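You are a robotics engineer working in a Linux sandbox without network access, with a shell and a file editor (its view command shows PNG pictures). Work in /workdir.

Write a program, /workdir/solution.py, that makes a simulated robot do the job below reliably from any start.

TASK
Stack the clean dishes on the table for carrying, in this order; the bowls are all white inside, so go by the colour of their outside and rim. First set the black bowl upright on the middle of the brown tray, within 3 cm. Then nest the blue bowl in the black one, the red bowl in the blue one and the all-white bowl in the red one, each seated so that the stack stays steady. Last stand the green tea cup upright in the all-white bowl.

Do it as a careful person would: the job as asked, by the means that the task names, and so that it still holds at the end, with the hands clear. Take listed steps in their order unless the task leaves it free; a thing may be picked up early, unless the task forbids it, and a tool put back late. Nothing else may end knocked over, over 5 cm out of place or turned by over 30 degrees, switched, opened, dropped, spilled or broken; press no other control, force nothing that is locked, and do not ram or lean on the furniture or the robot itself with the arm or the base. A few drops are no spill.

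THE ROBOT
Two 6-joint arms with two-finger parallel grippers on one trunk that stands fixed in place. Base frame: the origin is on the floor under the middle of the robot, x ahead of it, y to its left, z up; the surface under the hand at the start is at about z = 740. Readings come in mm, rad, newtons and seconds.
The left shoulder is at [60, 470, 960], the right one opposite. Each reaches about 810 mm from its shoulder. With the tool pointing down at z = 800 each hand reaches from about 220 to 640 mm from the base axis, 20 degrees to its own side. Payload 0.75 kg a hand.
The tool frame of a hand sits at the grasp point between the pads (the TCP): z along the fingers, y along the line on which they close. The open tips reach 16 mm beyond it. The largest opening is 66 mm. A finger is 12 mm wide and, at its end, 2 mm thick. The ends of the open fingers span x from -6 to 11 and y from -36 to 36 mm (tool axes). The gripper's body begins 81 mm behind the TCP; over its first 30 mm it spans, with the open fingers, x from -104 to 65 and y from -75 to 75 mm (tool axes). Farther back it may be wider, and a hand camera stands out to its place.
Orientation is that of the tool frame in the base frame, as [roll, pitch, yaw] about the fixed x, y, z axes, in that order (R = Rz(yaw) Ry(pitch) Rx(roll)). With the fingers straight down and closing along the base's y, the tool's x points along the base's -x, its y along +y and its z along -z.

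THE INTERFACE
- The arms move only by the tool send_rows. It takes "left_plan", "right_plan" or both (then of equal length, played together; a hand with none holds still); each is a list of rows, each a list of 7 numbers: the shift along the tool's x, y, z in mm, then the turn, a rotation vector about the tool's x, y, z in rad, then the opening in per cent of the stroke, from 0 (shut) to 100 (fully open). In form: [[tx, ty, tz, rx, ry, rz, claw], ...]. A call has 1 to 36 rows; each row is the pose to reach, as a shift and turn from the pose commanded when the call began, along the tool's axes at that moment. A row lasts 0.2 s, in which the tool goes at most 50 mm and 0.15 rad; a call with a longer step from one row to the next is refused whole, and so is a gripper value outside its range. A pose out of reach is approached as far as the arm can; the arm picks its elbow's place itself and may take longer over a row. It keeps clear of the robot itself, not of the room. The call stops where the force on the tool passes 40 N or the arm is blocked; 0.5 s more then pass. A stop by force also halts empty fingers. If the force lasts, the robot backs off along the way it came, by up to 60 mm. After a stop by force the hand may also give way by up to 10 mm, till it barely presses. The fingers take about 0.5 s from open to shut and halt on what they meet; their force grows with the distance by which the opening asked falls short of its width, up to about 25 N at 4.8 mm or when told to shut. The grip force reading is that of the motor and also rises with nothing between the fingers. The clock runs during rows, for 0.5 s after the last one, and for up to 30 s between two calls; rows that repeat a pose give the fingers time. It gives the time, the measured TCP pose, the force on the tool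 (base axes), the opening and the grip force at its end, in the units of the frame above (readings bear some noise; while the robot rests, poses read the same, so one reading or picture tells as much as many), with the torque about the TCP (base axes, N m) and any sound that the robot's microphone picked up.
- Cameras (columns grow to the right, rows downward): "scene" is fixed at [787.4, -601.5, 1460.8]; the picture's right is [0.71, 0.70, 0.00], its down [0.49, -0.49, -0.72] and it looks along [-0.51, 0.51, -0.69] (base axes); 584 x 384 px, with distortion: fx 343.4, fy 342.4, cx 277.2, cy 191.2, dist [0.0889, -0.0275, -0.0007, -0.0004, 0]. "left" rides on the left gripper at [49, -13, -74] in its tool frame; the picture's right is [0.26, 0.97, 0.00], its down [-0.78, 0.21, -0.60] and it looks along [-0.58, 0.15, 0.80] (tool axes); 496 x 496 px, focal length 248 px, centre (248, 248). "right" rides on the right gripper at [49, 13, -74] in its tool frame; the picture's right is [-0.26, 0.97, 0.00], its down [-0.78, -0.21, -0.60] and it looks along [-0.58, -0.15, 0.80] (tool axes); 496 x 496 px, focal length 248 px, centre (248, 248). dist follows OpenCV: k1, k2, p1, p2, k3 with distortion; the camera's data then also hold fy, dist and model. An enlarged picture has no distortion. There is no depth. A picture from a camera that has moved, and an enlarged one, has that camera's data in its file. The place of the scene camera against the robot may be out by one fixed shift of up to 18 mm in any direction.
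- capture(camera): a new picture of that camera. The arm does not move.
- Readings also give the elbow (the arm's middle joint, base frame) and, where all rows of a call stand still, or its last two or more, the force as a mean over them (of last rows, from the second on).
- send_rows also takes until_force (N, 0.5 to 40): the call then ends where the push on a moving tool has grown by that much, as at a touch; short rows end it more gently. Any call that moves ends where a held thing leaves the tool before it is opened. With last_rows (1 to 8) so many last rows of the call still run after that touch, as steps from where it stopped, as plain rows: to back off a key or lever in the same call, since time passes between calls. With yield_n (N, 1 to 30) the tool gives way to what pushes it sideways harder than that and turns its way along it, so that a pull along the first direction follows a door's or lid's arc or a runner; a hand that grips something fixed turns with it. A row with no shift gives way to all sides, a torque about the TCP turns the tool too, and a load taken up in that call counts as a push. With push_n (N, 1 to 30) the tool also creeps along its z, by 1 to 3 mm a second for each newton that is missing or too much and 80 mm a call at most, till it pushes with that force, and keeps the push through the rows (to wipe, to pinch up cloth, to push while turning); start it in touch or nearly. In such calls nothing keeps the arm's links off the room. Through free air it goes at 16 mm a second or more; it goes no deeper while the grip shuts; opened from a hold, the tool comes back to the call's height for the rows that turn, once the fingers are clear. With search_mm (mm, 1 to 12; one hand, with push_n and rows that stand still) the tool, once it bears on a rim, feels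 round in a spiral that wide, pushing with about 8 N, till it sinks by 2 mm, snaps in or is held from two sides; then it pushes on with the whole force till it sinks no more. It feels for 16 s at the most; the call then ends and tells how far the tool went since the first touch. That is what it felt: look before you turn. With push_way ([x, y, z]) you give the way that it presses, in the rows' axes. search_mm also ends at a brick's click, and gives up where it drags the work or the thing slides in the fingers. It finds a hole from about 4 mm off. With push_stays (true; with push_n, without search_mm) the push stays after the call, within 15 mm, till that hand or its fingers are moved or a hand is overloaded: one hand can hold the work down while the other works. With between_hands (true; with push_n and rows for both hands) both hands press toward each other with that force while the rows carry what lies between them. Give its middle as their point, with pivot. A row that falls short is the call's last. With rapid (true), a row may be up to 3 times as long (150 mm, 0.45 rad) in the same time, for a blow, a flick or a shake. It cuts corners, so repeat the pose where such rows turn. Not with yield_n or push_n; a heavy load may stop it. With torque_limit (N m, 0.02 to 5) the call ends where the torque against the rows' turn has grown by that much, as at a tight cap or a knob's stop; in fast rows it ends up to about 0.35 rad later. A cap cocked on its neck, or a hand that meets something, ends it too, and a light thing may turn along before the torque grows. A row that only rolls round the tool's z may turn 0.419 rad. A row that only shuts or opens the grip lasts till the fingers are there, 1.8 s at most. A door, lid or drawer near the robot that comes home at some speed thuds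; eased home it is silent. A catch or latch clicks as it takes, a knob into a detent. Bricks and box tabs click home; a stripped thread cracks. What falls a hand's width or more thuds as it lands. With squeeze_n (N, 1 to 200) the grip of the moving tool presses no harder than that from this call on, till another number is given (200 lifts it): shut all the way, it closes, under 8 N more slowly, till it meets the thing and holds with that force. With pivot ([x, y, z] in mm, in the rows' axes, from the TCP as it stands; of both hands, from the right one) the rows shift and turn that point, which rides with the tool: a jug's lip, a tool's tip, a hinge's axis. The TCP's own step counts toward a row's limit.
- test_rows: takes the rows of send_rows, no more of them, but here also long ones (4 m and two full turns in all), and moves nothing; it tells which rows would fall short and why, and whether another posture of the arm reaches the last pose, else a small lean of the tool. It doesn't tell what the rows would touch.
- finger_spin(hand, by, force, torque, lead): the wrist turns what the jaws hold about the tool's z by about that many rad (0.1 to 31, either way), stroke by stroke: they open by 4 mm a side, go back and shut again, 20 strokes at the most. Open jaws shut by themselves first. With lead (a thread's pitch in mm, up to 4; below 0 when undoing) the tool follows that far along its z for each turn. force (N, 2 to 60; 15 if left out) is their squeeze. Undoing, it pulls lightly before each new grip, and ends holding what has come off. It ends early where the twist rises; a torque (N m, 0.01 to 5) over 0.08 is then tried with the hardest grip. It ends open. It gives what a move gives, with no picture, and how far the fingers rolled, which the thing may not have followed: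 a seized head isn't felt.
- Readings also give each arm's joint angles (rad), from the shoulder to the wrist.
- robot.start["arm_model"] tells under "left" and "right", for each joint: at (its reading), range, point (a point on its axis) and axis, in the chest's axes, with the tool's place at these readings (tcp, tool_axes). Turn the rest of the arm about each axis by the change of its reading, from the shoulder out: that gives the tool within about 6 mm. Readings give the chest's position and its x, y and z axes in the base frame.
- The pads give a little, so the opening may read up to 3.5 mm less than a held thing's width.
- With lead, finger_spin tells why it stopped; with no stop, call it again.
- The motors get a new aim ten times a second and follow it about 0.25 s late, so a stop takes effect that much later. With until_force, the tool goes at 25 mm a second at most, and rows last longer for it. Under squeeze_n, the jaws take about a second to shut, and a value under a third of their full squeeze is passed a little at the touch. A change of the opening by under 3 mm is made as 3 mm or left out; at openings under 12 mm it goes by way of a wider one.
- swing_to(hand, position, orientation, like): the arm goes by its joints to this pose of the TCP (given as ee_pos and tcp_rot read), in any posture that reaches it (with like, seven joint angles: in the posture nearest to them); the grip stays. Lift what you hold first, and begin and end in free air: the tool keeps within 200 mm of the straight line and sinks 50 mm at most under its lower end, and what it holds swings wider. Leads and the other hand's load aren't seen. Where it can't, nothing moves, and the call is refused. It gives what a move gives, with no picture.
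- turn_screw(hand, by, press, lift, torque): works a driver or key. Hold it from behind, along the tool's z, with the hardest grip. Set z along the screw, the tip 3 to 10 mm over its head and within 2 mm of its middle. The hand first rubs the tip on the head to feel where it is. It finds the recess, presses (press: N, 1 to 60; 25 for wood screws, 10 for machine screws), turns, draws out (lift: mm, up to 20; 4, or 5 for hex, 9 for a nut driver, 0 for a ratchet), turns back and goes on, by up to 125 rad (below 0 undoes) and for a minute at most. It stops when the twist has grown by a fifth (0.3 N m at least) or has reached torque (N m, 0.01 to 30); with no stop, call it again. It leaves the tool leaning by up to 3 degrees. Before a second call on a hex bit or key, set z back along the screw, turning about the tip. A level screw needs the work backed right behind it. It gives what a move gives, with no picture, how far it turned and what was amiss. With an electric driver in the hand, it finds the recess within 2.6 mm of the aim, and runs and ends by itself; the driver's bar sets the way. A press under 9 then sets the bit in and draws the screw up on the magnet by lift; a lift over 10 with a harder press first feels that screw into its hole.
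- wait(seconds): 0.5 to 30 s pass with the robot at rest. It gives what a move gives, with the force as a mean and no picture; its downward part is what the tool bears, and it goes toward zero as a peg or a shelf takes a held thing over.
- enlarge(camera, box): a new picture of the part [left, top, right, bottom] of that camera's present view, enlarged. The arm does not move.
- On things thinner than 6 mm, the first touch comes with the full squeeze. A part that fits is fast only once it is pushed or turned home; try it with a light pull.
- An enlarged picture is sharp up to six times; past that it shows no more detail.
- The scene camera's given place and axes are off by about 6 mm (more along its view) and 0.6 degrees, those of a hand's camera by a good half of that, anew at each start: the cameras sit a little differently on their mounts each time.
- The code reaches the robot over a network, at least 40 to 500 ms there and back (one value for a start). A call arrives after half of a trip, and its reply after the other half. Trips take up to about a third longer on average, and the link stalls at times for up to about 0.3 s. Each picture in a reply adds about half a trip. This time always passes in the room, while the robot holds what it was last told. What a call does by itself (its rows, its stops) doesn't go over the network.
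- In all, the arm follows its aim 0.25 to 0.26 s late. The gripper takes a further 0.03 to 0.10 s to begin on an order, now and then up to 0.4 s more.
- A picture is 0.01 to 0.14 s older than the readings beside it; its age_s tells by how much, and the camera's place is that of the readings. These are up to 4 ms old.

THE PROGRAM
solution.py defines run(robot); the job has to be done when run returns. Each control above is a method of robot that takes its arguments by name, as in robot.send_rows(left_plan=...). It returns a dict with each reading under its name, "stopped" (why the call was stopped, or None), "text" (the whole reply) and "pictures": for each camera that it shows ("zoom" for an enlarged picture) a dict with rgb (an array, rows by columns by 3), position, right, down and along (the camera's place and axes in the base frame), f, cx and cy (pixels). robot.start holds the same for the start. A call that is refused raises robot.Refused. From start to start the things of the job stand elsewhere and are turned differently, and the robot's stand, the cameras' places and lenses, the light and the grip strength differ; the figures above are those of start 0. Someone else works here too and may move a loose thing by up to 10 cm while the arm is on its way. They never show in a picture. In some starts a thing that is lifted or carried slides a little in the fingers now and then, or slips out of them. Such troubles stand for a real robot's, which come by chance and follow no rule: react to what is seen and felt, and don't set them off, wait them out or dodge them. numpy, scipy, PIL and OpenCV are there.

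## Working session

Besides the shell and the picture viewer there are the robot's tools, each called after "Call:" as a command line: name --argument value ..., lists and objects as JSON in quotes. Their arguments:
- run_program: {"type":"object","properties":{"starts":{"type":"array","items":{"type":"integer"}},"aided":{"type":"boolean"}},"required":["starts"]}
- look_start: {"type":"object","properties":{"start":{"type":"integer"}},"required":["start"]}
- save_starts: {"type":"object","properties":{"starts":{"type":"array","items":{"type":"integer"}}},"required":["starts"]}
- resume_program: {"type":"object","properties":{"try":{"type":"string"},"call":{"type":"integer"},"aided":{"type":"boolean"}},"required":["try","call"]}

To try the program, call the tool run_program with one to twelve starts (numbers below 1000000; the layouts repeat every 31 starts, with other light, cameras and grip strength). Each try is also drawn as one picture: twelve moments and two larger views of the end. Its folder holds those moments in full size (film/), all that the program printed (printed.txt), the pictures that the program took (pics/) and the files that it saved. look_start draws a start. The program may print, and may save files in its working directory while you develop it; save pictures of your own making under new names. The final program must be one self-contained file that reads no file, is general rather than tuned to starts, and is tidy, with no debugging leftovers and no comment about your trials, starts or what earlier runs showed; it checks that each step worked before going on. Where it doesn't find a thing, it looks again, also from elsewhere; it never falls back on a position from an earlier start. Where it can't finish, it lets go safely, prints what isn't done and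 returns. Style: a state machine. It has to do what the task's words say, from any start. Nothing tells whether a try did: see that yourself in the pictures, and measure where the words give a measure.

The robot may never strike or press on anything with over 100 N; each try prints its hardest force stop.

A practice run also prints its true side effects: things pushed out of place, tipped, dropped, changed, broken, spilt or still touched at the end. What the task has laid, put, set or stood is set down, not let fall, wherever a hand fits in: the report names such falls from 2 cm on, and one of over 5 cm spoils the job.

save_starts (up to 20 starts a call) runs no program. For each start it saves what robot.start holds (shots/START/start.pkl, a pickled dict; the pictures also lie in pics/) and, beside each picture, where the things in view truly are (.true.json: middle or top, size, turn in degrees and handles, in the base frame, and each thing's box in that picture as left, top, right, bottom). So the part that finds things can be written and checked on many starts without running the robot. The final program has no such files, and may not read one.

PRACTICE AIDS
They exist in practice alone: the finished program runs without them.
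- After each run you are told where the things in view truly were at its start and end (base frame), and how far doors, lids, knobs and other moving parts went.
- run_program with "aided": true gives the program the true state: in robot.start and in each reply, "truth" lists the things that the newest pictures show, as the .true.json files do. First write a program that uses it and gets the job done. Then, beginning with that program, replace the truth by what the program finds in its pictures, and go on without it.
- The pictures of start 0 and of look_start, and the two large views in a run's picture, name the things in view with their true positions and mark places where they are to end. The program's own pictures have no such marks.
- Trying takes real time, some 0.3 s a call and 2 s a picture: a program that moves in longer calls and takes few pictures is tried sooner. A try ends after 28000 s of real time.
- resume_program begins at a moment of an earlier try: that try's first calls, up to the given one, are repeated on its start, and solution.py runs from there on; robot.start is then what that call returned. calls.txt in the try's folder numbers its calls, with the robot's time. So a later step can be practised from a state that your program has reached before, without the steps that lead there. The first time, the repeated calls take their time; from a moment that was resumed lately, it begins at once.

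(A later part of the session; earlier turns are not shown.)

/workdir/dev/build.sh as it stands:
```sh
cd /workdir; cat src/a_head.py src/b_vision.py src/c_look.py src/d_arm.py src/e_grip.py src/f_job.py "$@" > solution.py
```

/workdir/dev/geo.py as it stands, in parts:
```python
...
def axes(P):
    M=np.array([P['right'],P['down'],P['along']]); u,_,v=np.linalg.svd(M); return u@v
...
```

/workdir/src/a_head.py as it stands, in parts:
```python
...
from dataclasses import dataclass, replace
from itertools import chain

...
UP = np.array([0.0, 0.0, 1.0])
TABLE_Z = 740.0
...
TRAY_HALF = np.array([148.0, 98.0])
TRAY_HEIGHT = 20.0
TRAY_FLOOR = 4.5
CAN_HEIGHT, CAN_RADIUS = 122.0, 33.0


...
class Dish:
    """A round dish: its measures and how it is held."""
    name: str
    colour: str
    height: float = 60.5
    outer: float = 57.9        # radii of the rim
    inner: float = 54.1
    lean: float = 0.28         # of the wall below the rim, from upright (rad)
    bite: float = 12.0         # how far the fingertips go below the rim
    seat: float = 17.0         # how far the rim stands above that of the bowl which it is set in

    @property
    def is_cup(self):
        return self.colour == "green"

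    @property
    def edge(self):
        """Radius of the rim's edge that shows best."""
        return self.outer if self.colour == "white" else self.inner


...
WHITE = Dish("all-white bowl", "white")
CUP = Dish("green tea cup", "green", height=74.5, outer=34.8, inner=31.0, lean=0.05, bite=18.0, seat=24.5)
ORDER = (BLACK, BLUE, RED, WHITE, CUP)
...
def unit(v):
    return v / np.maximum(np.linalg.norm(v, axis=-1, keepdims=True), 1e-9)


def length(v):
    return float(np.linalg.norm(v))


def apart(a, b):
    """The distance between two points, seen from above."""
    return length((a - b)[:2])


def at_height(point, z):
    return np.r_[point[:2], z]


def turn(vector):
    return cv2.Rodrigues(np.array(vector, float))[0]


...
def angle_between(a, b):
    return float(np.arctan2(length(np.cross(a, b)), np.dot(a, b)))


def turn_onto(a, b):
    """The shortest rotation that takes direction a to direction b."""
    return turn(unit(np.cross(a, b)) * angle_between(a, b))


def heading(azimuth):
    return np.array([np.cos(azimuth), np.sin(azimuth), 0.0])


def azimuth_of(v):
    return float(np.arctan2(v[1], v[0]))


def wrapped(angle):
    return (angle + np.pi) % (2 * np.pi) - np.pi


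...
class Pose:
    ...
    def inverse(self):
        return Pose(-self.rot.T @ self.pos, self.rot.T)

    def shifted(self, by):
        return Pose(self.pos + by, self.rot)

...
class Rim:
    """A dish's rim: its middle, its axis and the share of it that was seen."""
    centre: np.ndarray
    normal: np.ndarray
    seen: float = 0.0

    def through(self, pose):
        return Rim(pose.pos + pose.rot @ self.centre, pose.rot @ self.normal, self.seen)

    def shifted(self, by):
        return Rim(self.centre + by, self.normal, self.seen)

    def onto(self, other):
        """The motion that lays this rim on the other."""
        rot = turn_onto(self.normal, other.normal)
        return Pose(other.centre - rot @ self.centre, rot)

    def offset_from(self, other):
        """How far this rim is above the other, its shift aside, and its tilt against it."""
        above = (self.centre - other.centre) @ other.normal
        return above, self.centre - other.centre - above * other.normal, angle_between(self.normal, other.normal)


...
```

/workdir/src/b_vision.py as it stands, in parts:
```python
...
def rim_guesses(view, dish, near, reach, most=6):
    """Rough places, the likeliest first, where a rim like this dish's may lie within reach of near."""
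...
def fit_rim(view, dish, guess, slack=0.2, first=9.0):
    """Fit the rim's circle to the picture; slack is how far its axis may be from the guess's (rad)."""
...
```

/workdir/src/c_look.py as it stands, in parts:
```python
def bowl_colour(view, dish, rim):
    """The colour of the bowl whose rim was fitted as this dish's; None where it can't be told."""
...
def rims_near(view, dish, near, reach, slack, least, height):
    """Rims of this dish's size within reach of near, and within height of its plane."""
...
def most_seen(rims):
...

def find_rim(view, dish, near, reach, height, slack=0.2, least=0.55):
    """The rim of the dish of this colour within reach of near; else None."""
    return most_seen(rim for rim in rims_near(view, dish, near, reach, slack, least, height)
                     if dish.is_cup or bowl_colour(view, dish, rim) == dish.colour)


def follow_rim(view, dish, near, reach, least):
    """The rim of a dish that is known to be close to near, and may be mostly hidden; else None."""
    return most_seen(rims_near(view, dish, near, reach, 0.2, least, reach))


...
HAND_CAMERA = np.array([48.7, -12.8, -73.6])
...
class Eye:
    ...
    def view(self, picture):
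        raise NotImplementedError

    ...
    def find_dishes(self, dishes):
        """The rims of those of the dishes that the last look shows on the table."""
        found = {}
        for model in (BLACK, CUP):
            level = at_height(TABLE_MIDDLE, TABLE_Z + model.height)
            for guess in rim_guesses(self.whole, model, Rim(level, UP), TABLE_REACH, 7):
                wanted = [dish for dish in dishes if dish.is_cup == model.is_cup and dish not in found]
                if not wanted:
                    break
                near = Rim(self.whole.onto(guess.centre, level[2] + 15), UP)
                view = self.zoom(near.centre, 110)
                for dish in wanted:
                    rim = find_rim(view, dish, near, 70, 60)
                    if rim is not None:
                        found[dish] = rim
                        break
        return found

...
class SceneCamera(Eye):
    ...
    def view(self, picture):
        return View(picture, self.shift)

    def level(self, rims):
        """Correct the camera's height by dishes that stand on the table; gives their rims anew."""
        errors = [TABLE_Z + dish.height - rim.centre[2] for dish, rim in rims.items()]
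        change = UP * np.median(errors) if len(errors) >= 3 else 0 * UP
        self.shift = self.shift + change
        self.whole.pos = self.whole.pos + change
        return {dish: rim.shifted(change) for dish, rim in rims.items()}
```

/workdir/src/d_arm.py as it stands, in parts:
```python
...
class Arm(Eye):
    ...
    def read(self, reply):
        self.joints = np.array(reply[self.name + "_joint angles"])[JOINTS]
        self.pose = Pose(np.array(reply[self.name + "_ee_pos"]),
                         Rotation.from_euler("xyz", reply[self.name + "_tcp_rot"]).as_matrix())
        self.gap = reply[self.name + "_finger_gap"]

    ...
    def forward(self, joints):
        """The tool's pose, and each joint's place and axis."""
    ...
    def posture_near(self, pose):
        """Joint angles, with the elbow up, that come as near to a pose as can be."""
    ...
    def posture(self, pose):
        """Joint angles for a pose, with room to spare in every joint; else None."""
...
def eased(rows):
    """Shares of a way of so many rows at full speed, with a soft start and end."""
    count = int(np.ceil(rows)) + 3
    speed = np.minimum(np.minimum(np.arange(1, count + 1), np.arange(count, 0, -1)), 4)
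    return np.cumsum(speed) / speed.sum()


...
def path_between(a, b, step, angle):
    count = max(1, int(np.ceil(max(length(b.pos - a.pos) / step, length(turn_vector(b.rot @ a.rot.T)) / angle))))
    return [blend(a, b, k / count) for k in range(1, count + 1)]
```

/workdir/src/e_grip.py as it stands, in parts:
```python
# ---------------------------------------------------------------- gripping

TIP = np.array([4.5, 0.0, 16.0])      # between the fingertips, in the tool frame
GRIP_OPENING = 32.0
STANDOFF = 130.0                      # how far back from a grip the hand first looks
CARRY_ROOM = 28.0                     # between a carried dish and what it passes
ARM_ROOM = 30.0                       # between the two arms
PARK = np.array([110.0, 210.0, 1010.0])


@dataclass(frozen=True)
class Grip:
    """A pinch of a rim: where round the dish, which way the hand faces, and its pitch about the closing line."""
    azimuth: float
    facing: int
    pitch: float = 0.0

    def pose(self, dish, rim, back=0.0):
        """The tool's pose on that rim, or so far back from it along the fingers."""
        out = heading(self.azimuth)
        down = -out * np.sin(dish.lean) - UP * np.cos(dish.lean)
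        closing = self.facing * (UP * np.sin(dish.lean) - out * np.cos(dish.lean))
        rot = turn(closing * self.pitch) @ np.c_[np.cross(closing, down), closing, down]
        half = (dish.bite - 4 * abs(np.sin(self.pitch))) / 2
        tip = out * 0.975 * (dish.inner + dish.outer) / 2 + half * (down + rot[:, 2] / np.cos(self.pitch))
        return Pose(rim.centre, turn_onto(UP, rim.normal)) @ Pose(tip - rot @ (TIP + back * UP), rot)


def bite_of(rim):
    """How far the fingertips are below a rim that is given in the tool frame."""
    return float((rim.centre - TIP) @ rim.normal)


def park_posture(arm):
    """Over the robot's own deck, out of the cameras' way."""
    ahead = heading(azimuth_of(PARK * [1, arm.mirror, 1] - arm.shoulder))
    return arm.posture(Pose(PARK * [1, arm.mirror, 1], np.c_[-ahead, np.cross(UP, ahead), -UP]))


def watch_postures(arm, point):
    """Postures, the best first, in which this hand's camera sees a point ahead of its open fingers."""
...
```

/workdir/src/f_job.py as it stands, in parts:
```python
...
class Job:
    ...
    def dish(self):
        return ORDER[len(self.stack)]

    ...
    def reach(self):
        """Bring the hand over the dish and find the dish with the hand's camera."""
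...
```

View /workdir/dev/m.png

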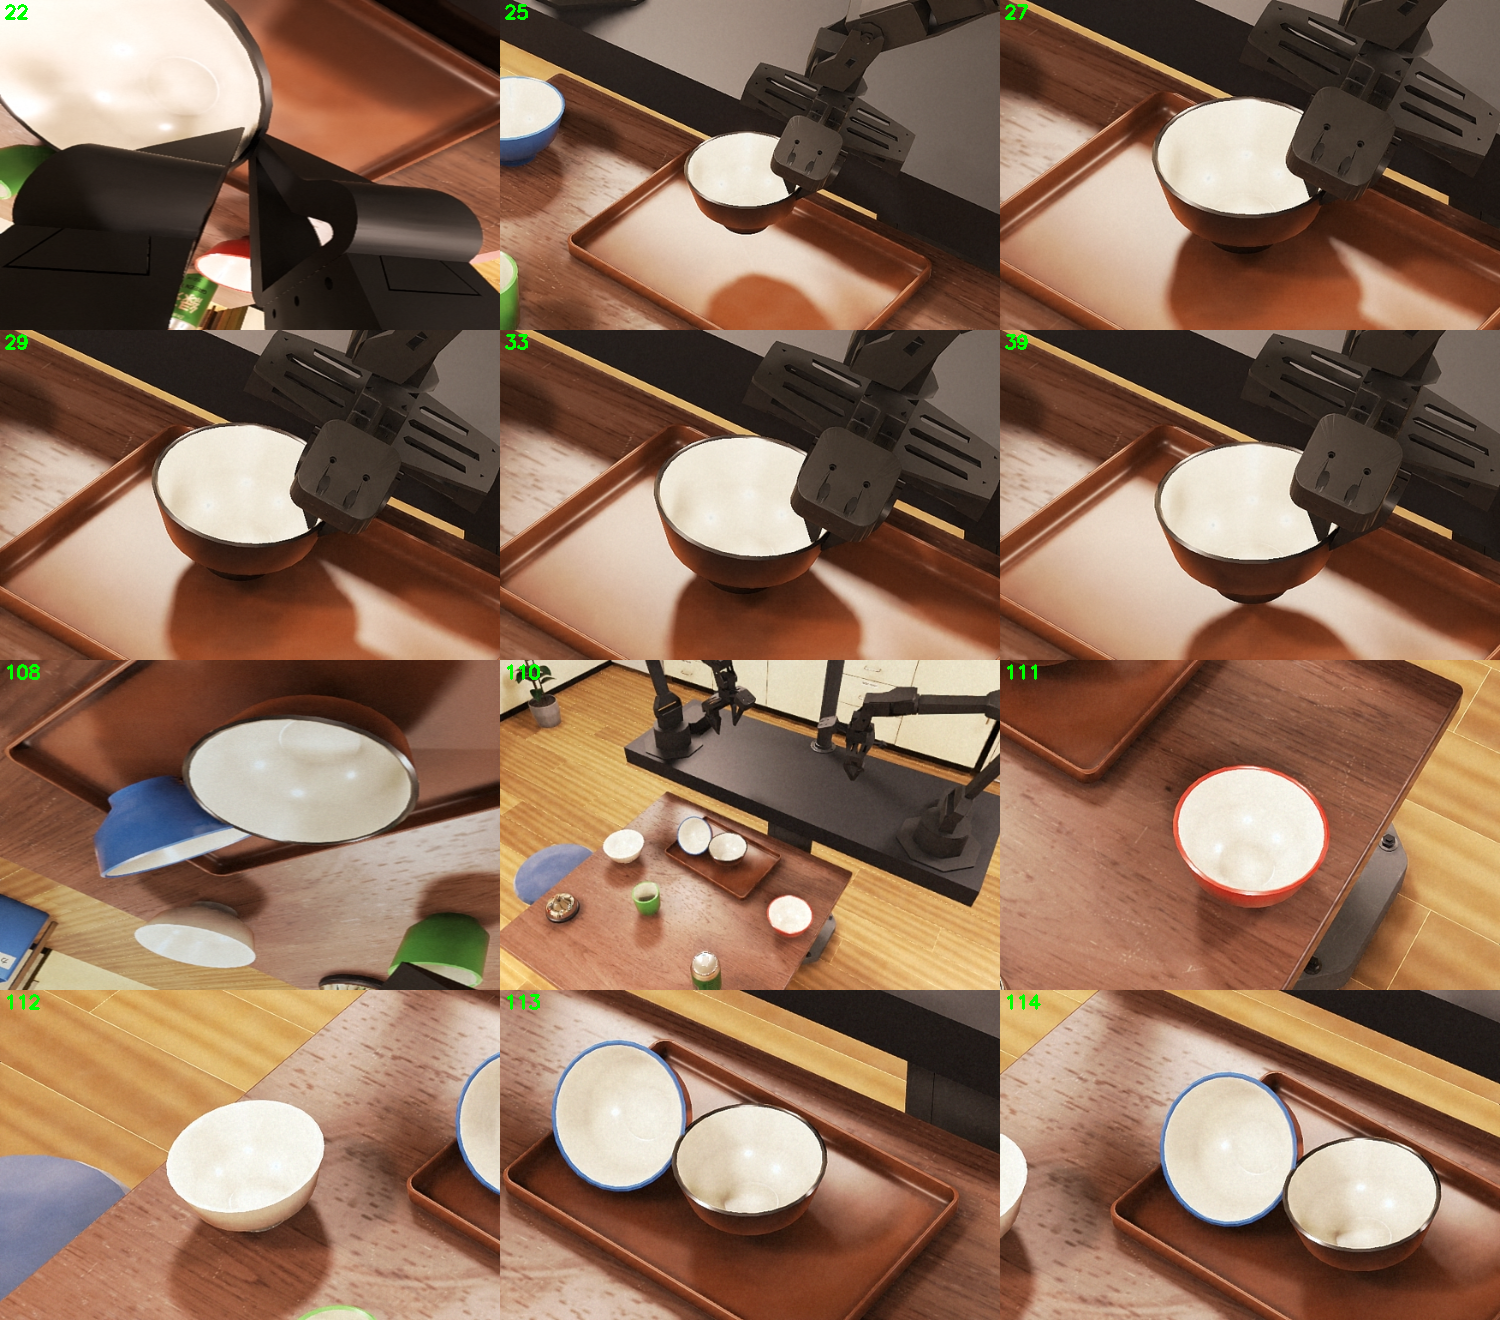

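```bash
cd /workdir && cp -r src dev/src_v1 && python3 - <<'E'
def sub(p,old,new):
    s=open(p).read(); assert s.count(old)==1,(p,old,s.count(old)); open(p,'w').write(s.replace(old,new))
def between(p,a,b,new):
    s=open(p).read(); i=s.index(a); j=s.index(b,i) if b else len(s); open(p,'w').write(s[:i]+new+s[j:])
p='src/a_head.py'
sub(p,'''    lean: float = 0.28 ''','''    foot: float = 25.0         # radius on which it stands
    steepest: float = 1.15     # tilt at which it can still come to rest (rad)
    lean: float = 0.28 ''')
sub(p,'''height=74.5, outer=34.8, inner=31.0, lean=0.05, bite=18.0, seat=24.5)''','''height=74.5, outer=34.8, inner=31.0, foot=32.0, steepest=1.8,
           lean=0.05, bite=18.0, seat=24.5)''')
sub(p,'''    seen: float = 0.0

''','''    seen: float = 0.0

    @property
    def tilt(self):
        return angle_between(self.normal, UP)

''')
sub(p,'''TRAY_FLOOR = 4.5
''','''TRAY_FLOOR = 4.5
LEVEL = 0.14                   # the most tilt that a camera may show of an upright dish (rad)
''')
p='src/c_look.py'
between(p,'def find_rim(','def follow_rim(','''def has_colour(view, dish, rim):
    return dish.is_cup or bowl_colour(view, dish, rim) == dish.colour


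def can_rest(dish, rim):
    """Whether the dish can lie so, on the table or on what stands there."""
    lowest = rim.centre[2] - dish.height * np.cos(rim.tilt) - dish.foot * np.sin(rim.tilt)
    return rim.tilt < dish.steepest and -25 < lowest - TABLE_Z < 120


def find_rim(view, dish, near, reach, height, slack=0.2, least=0.55):
    """The rim of the dish of this colour within reach of near; else None."""
    return most_seen(rim for rim in rims_near(view, dish, near, reach, slack, least, height) if has_colour(view, dish, rim))


def lying_rims(view, dish, point, reach):
    """The ways in which the dish may lie near a point, at any tilt: one picture of a circle often allows two."""
    normals = [turn(tilt * heading(azimuth)) @ UP for tilt in np.arange(0, dish.steepest, 0.39)
               for azimuth in np.linspace(0, 2 * np.pi, 1 + int(14 * np.sin(tilt)), endpoint=False)]
    guesses = (guess for normal in normals if normal @ unit(view.pos - point) > 0.3
               for guess in rim_guesses(view, dish, Rim(point, normal), reach, 3))
    fits = (fit_rim(view, dish, guess, 0.5) for guess in guesses)
    best = most_seen(rim for rim in fits if rim is not None and rim.seen > 0.55 and has_colour(view, dish, rim))
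    if best is None:
        return []
    sight = unit(view.pos - best.centre)
    twins = [fit_rim(view, dish, Rim(best.centre, normal), 0.5)
             for normal in (best.normal, 2 * (best.normal @ sight) * sight - best.normal)]
    return [rim for rim in twins if rim is not None and rim.seen > 0.45 and can_rest(dish, rim)]


''')
sub(p,'''"""The rims of those of the dishes that the last look shows on the table."""''','''"""The rims of those of the dishes that the last look shows upright on the table."""''')
sub(p,'''                    if rim is not None:
                        found[dish] = rim''','''                    if rim is not None and rim.tilt < LEVEL and can_rest(dish, rim):
                        found[dish] = rim''')
sub(p,'''        errors = [TABLE_Z + dish.height - rim.centre[2] for dish, rim in rims.items()]
        change = UP * np.median(errors) if len(errors) >= 3 else 0 * UP
''','''        errors = [TABLE_Z + dish.height - rim.centre[2] for dish, rim in rims.items()]
        change = UP * np.median(errors) if len(errors) >= 3 and not self.shift.any() else 0 * UP
''')
sub(p,'''"""Correct the camera's height by dishes that stand on the table; gives their rims anew."""''','''"""Correct the camera's height, once, by dishes that stand on the table; gives their rims anew."""''')

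open('src/e_grip.py','w').write('''# ---------------------------------------------------------------- gripping

TIP = np.array([4.5, 0.0, 16.0])      # between the fingertips, in the tool frame
GRIP_OPENING = 32.0
NESTED_BITE = 8.5                     # on a bowl that sits in another
STANDOFF = 130.0                      # how far back from a grip the hand first looks
CARRY_ROOM = 28.0                     # between a carried dish and what it passes
ARM_ROOM = 30.0                       # between the two arms
FREE_HEIGHT = 915.0                   # of an empty hand, above all that stands on the table
PARK = np.array([110.0, 210.0, 1010.0])
DECK_FRONT, DECK_TOP = 175.0, 835.0   # the deck on which the arms stand

# Balls (x, y, z, radius in the tool frame) that cover the half-open fingers and the gripper.
HAND_BALLS = np.array(
    [[4.5, s * y, z, r] for s in (-1, 1) for y, z, r in ((17, 13, 6), (19, -4, 10), (23, -28, 15), (28, -55, 21))]
    + [[x, y, -96, 15] for x in (-25, 25) for y in (-62, -30, 0, 30, 62)]
    + [[x, y, -96, 15] for x in (-91, -60, 52) for y in (-22, 22)] + [[49, 0, -74, 22], [0, 0, -165, 50]], float)


@dataclass(frozen=True)
class Grip:
    """A pinch of a rim: where round the dish, which way the hand faces, its pitch about the closing line, how deep."""
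    azimuth: float
    facing: int
    pitch: float
    bite: float

    def pose(self, dish, rim, back=0.0):
        """The tool's pose on that rim, or so far back from it along the fingers."""
        out = heading(self.azimuth)
        down = -out * np.sin(dish.lean) - UP * np.cos(dish.lean)
        closing = self.facing * (UP * np.sin(dish.lean) - out * np.cos(dish.lean))
        rot = turn(closing * self.pitch) @ np.c_[np.cross(closing, down), closing, down]
        half = (self.bite - 4 * abs(np.sin(self.pitch))) / 2
        tip = out * 0.975 * (dish.inner + dish.outer) / 2 + half * (down + rot[:, 2] / np.cos(self.pitch))
        return Pose(rim.centre, turn_onto(UP, rim.normal)) @ Pose(tip - rot @ (TIP + back * UP), rot)


def fingers_down(point, ahead):
    """The pose at this point with the fingers straight down and the camera looking ahead."""
    return Pose(point, np.c_[-ahead, np.cross(UP, ahead), -UP])


def park_posture(arm):
    """Over the robot's own deck, out of the cameras' way."""
    point = PARK * [1, arm.mirror, 1]
    return arm.posture(fingers_down(point, heading(azimuth_of(point - arm.shoulder))))


def circling_postures(arm, point, sides):
    """Postures in which this hand's camera sees a point, from those of so many sides that it can reach."""
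    azimuths = azimuth_of(arm.shoulder - point) + (np.arange(sides) - (sides - 1) / 2) * 2 * np.pi / sides
    postures = []
    for out in map(heading, azimuths):
        ways = (arm.posture(fingers_down(at_height(point + distance * out, FREE_HEIGHT + 30), -out)) for distance in (170, 110))
        postures += [joints for joints in ways if joints is not None][:1]
    return postures


def watch_postures(arm, point):
    """Postures, the best first, in which this hand's camera sees a point ahead of its open fingers."""
    between_fingers = turn_onto(unit(np.array([-0.24, 0.11 * arm.mirror, 0.96])), UP)
    postures = []
    for elevation, swerve in ((0.72, 0.0), (0.9, 0.0), (0.72, 0.45), (1.1, 0.0), (0.9, -0.35)):
        back = heading(azimuth_of(arm.shoulder - point) - arm.mirror * swerve)
        sight = -back * np.cos(elevation) - UP * np.sin(elevation)
        across = unit(np.cross(UP, sight))
        rot = np.c_[np.cross(across, sight), across, sight] @ between_fingers
        ways = (arm.posture(Pose(point - distance * sight - rot @ (HAND_CAMERA * [1, arm.mirror, 1]), rot))
                for distance in (360, 320, 285))
        postures += [joints for joints in ways if joints is not None][:1]
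    return postures


def righting(rim):
    """The rims through which a dish that lies tilted is raised and turned upright; none if it stands."""
    if rim.tilt < LEVEL:
        return []
    raised = rim.centre + (25 + 40 * np.sin(rim.tilt)) * UP
    return [Rim(raised, normal) for normal in (rim.normal, unit(rim.normal + UP), UP)]


def clearance(pose, obstacles):
    """The least room between the hand at this pose and the obstacles, the table or the robot's deck."""
    balls = HAND_BALLS[:, :3] @ pose.rot.T + pose.pos
    sides = [(balls[:, 0] - DECK_FRONT, balls[:, 2] - DECK_TOP), (0 * balls[:, 0], balls[:, 2] - TABLE_Z - 6)]
    sides += [(np.linalg.norm((balls - o.top)[:, :2], axis=1) - o.radius, balls[:, 2] - o.top[2]) for o in obstacles]
    beside, above = np.moveaxis(np.array(sides), 1, 0)
    room = np.where((beside > 0) & (above > 0), np.hypot(beside, above), np.maximum(beside, above))
    return float(np.min(room - HAND_BALLS[:, 3]))


def crowding(grip, dish, rim, obstacles):
    """How cramped the hand is on its way to that grip; infinite where it doesn't fit."""
    others = [o for o in obstacles if apart(o.top, rim.centre) > 40]
    room = min(clearance(grip.pose(dish, rim, back), others) for back in (0, 30, 60, STANDOFF))
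    # Things that no camera has shown can only stand beyond the dish.
    unseen = max(0.0, np.cos(grip.azimuth)) * np.clip((rim.centre[0] - 380) / 100, 0, 2)
    return max(0.0, 32 - room) / 8 + unseen if room > 6 else np.inf


def strain(arm, poses):
    """How awkward it is for the arm to pass these poses; infinite where it can't."""
    postures = []
    for pose in poses:
        joints = arm.posture(pose)
        if joints is None or (postures and np.abs(joints - postures[-1]).max() > 1.5):
            return np.inf
        postures.append(joints)
    _, shoulder, elbow, forearm, wrist, roll = np.transpose(postures)
    excess = [4 * (0.9 - elbow), 3 * (elbow - 2.3), 3 * (0.7 - wrist), 8 * (shoulder - 0.95),
              2 * (np.abs(roll) - 2.4), np.abs(forearm) - 0.7]
    return float(np.maximum(excess, 0).sum(0).mean())


def leave_cost(arm, grip, dish, target, obstacles):
    cost = 0.8 * abs(grip.azimuth - azimuth_of(arm.shoulder - target.centre)) + crowding(grip, dish, target, obstacles)
    if cost == np.inf:
        return cost
    return cost + 1.5 * strain(arm, [grip.pose(dish, target.shifted(height * UP)) for height in (0, 70)])


def easiest_leave(arm, grip, dish, target, obstacles):
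    """That grip, turned round the dish so that it is left at target most easily, and the cost of this."""
    azimuths = azimuth_of(arm.shoulder - target.centre) + np.radians(np.arange(-75, 76, 25))
    grips = (replace(grip, azimuth=azimuth) for azimuth in azimuths)
    return min(((grip, leave_cost(arm, grip, dish, target, obstacles)) for grip in grips), key=lambda pair: pair[1])


def take_cost(arm, grip, dish, source, obstacles, tried):
    repeats = sum(g.facing == grip.facing and abs(wrapped(g.azimuth - grip.azimuth)) < 0.3 for g in tried)
    low_side = heading(grip.azimuth) @ source.normal + np.sin(source.tilt)
    cost = (0.15 * abs(grip.azimuth - azimuth_of(arm.shoulder - source.centre)) + 0.7 * repeats + 3 * low_side
            + crowding(grip, dish, source, obstacles))
    if cost == np.inf:
        return cost
    poses = [grip.pose(dish, source, STANDOFF)] + [grip.pose(dish, rim) for rim in [source] + righting(source)]
    return cost + strain(arm, poses)


def easiest_take(arm, grip, dish, source, obstacles, tried):
    """That grip, turned round the dish so that it is taken most easily; grips that were tried count as harder."""
    azimuths = azimuth_of(arm.shoulder - source.centre) + np.radians(np.arange(-150, 181, 30))
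    grips = (replace(grip, azimuth=azimuth) for azimuth in azimuths)
    return min(((grip, take_cost(arm, grip, dish, source, obstacles, tried)) for grip in grips), key=lambda pair: pair[1])


@dataclass
class Plan:
    arm: Arm
    take: Grip
    leave: Grip
    cost: float

    def way(self, dish, source, target):
        """Postures that the arm passes from here on, roughly."""
        poses = [] if self.arm.holds else [self.take.pose(dish, source, back) for back in (STANDOFF, 0)]
        poses += [self.leave.pose(dish, target.shifted(height * UP)) for height in (100, 0)]
        stops = [self.arm.joints] + [self.arm.posture_near(pose) for pose in poses]
        return np.vstack([np.linspace(a, b, 7) for a, b in zip(stops, stops[1:])])


def best_plan(arms, dish, source, target, obstacles, tried=()):
    """The easiest way for an arm to take the dish at source and leave it at target; else None."""
    nested = not dish.is_cup and any(apart(o.top, source.centre) < 40 for o in obstacles)
    best = None
    for pitch, arm, side in product((0.0, 0.25, -0.25, 0.5, -0.5, 0.75, -0.75), arms, (1, -1)):
        if best is not None and best.cost < 4 * abs(pitch):
            break
        grip = Grip(0.0, side * arm.mirror, pitch, NESTED_BITE if nested else dish.bite)
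        leave, leaving = easiest_leave(arm, grip, dish, target, obstacles)
        if leaving == np.inf:
            continue
        take, taking = easiest_take(arm, grip, dish, source, obstacles, tried)
        plan = Plan(arm, take, leave, taking + leaving + 4 * abs(pitch))
        if plan.cost < (np.inf if best is None else best.cost - 0.05):
            if arm.room(plan.way(dish, source, target), park_posture(arm.other), loaded=True) > ARM_ROOM:
                best = plan
    return best


def carry_height(dish, point, obstacles):
    """The height of the rim at which a dish safely passes over this point."""
    tops = [o.top[2] - max(0.0, apart(o.top, point) - o.radius - dish.outer - CARRY_ROOM) for o in obstacles]
    return max(tops + [TABLE_Z + TRAY_HEIGHT]) + CARRY_ROOM + dish.height


def carry_path(arm, dish, held, upright, joints, obstacles):
    """Poses that take a held dish, upright and no higher than need be, to where it is in that posture."""
    start, end = arm.forward(arm.joints)[0], arm.forward(joints)[0]
    swing = (joints[0] - arm.joints[0]) * arm.axes[0]
    rows = max(length(end.pos - start.pos) / 22, np.abs(joints - arm.joints).max() / 0.08)
    poses, height = [arm.pose], 0.0
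    for share in np.r_[0, eased(rows)]:
        pose = arm.forward(arm.joints + share * (joints - arm.joints))[0] @ start.inverse() @ arm.pose
        rim = held.through(pose)
        height = max(height, carry_height(dish, rim.centre, obstacles))
        level = Rim(at_height(rim.centre, height), turn((share - 1) * swing) @ upright)
        poses += path_between(poses[-1], rim.onto(level) @ pose, *((32, 0.1) if share else (12, 0.05)))
    return poses[1:]


def free_spots(dish, near, tray, homes, obstacles):
    """Rims for this dish, the nearest first, at free places on the table: amid those where dishes have stood."""
    places = [(a + b) / 2 for a, b in combinations_with_replacement(homes, 2)]
    spots = []
    for place in sorted(places, key=lambda place: apart(place, near)):
        beside = np.abs((place - tray.centre) @ turn(tray.yaw * UP))[:2] - TRAY_HALF
        room = min([length(np.maximum(beside, 0)) + 15] + [apart(o.top, place) - o.radius for o in obstacles])
        if room > dish.outer + CARRY_ROOM:
            spots.append(Rim(at_height(place, TABLE_Z + dish.height), UP))
    return spots


''')
sub('src/a_head.py','from itertools import chain','from itertools import chain, combinations_with_replacement, product')
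E
cat dev/t9.py
```

```text
from lib import *
import time
class R: pass
r=R(); r.start=pickle.load(open('/workdir/shots/0/start.pkl','rb')); arms=[]; arms+=[Arm(r,h,arms) for h in('left','right')]
def dip(a,j0,j1):
    P=[a.forward(j0+s*(j1-j0))[0] for s in np.linspace(0,1,21)]; z=[(p.pos+16*p.rot[:,2])[2] for p in P]
    return min(z)-min(z[0],z[-1]), min(z)
print([park_posture(a) for a in arms])
for s in range(20):
    T=json.load(open(f'/workdir/shots/{s}/pics/000_scene.true.json'))['things']; tray=[t for t in T if 'tray' in t['name']][0]; T.remove(tray)
    obs=[Obstacle(np.r_[t['centre'][:2],t['foot_top_z'][1]],t['size'][0]/2) for t in T]; o=[]; t0=time.time()
    top=np.r_[tray['centre'][:2],820]; W=[watch_postures(a,top) for a in arms]
    for k,d in enumerate(ORDER):
        src=Rim(obs[k].top,UP); tg=Rim(np.r_[tray['centre'][:2],744+17*k+d.height],UP); ob=obs[k+1:]+[Obstacle(tg.centre-UP*17,58)]*(k>0)
        p=best_plan(arms,d,src,tg,ob)
        if not p: o.append('NONE'); continue
        a=p.arm
        for b in arms: b.joints=park_posture(b)
        way=p.way(d,src,tg); rooms=[int(a.room(way,j,True)) for j in W[arms.index(a.other)]]
        pre=a.posture(p.take.pose(d,src,STANDOFF)); dd=min(dip(a,j,pre)[0] for j in [park_posture(a)]+W[arms.index(a)][:1])
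        a.joints=a.posture(p.take.pose(d,src)); a.pose=a.forward(a.joints)[0]; held=src.through(a.pose.inverse())
        over=Rim(at_height(tg.centre,carry_height(d,tg.centre,ob)),UP)
        P=carry_path(a,d,held,UP,a.posture_near(p.leave.pose(d,over)),ob); j=a.joints; miss=0
        for q in P: j,m=a.solve(q,j); miss=max(miss,m)
        o.append('%s p%.2f %s'%(a.name[0],p.take.pitch,rooms if k else int(a.room(way,None,True))))
    print(s,[len(w) for w in W],' | '.join(o),'%.1fs'%(time.time()-t0))
```

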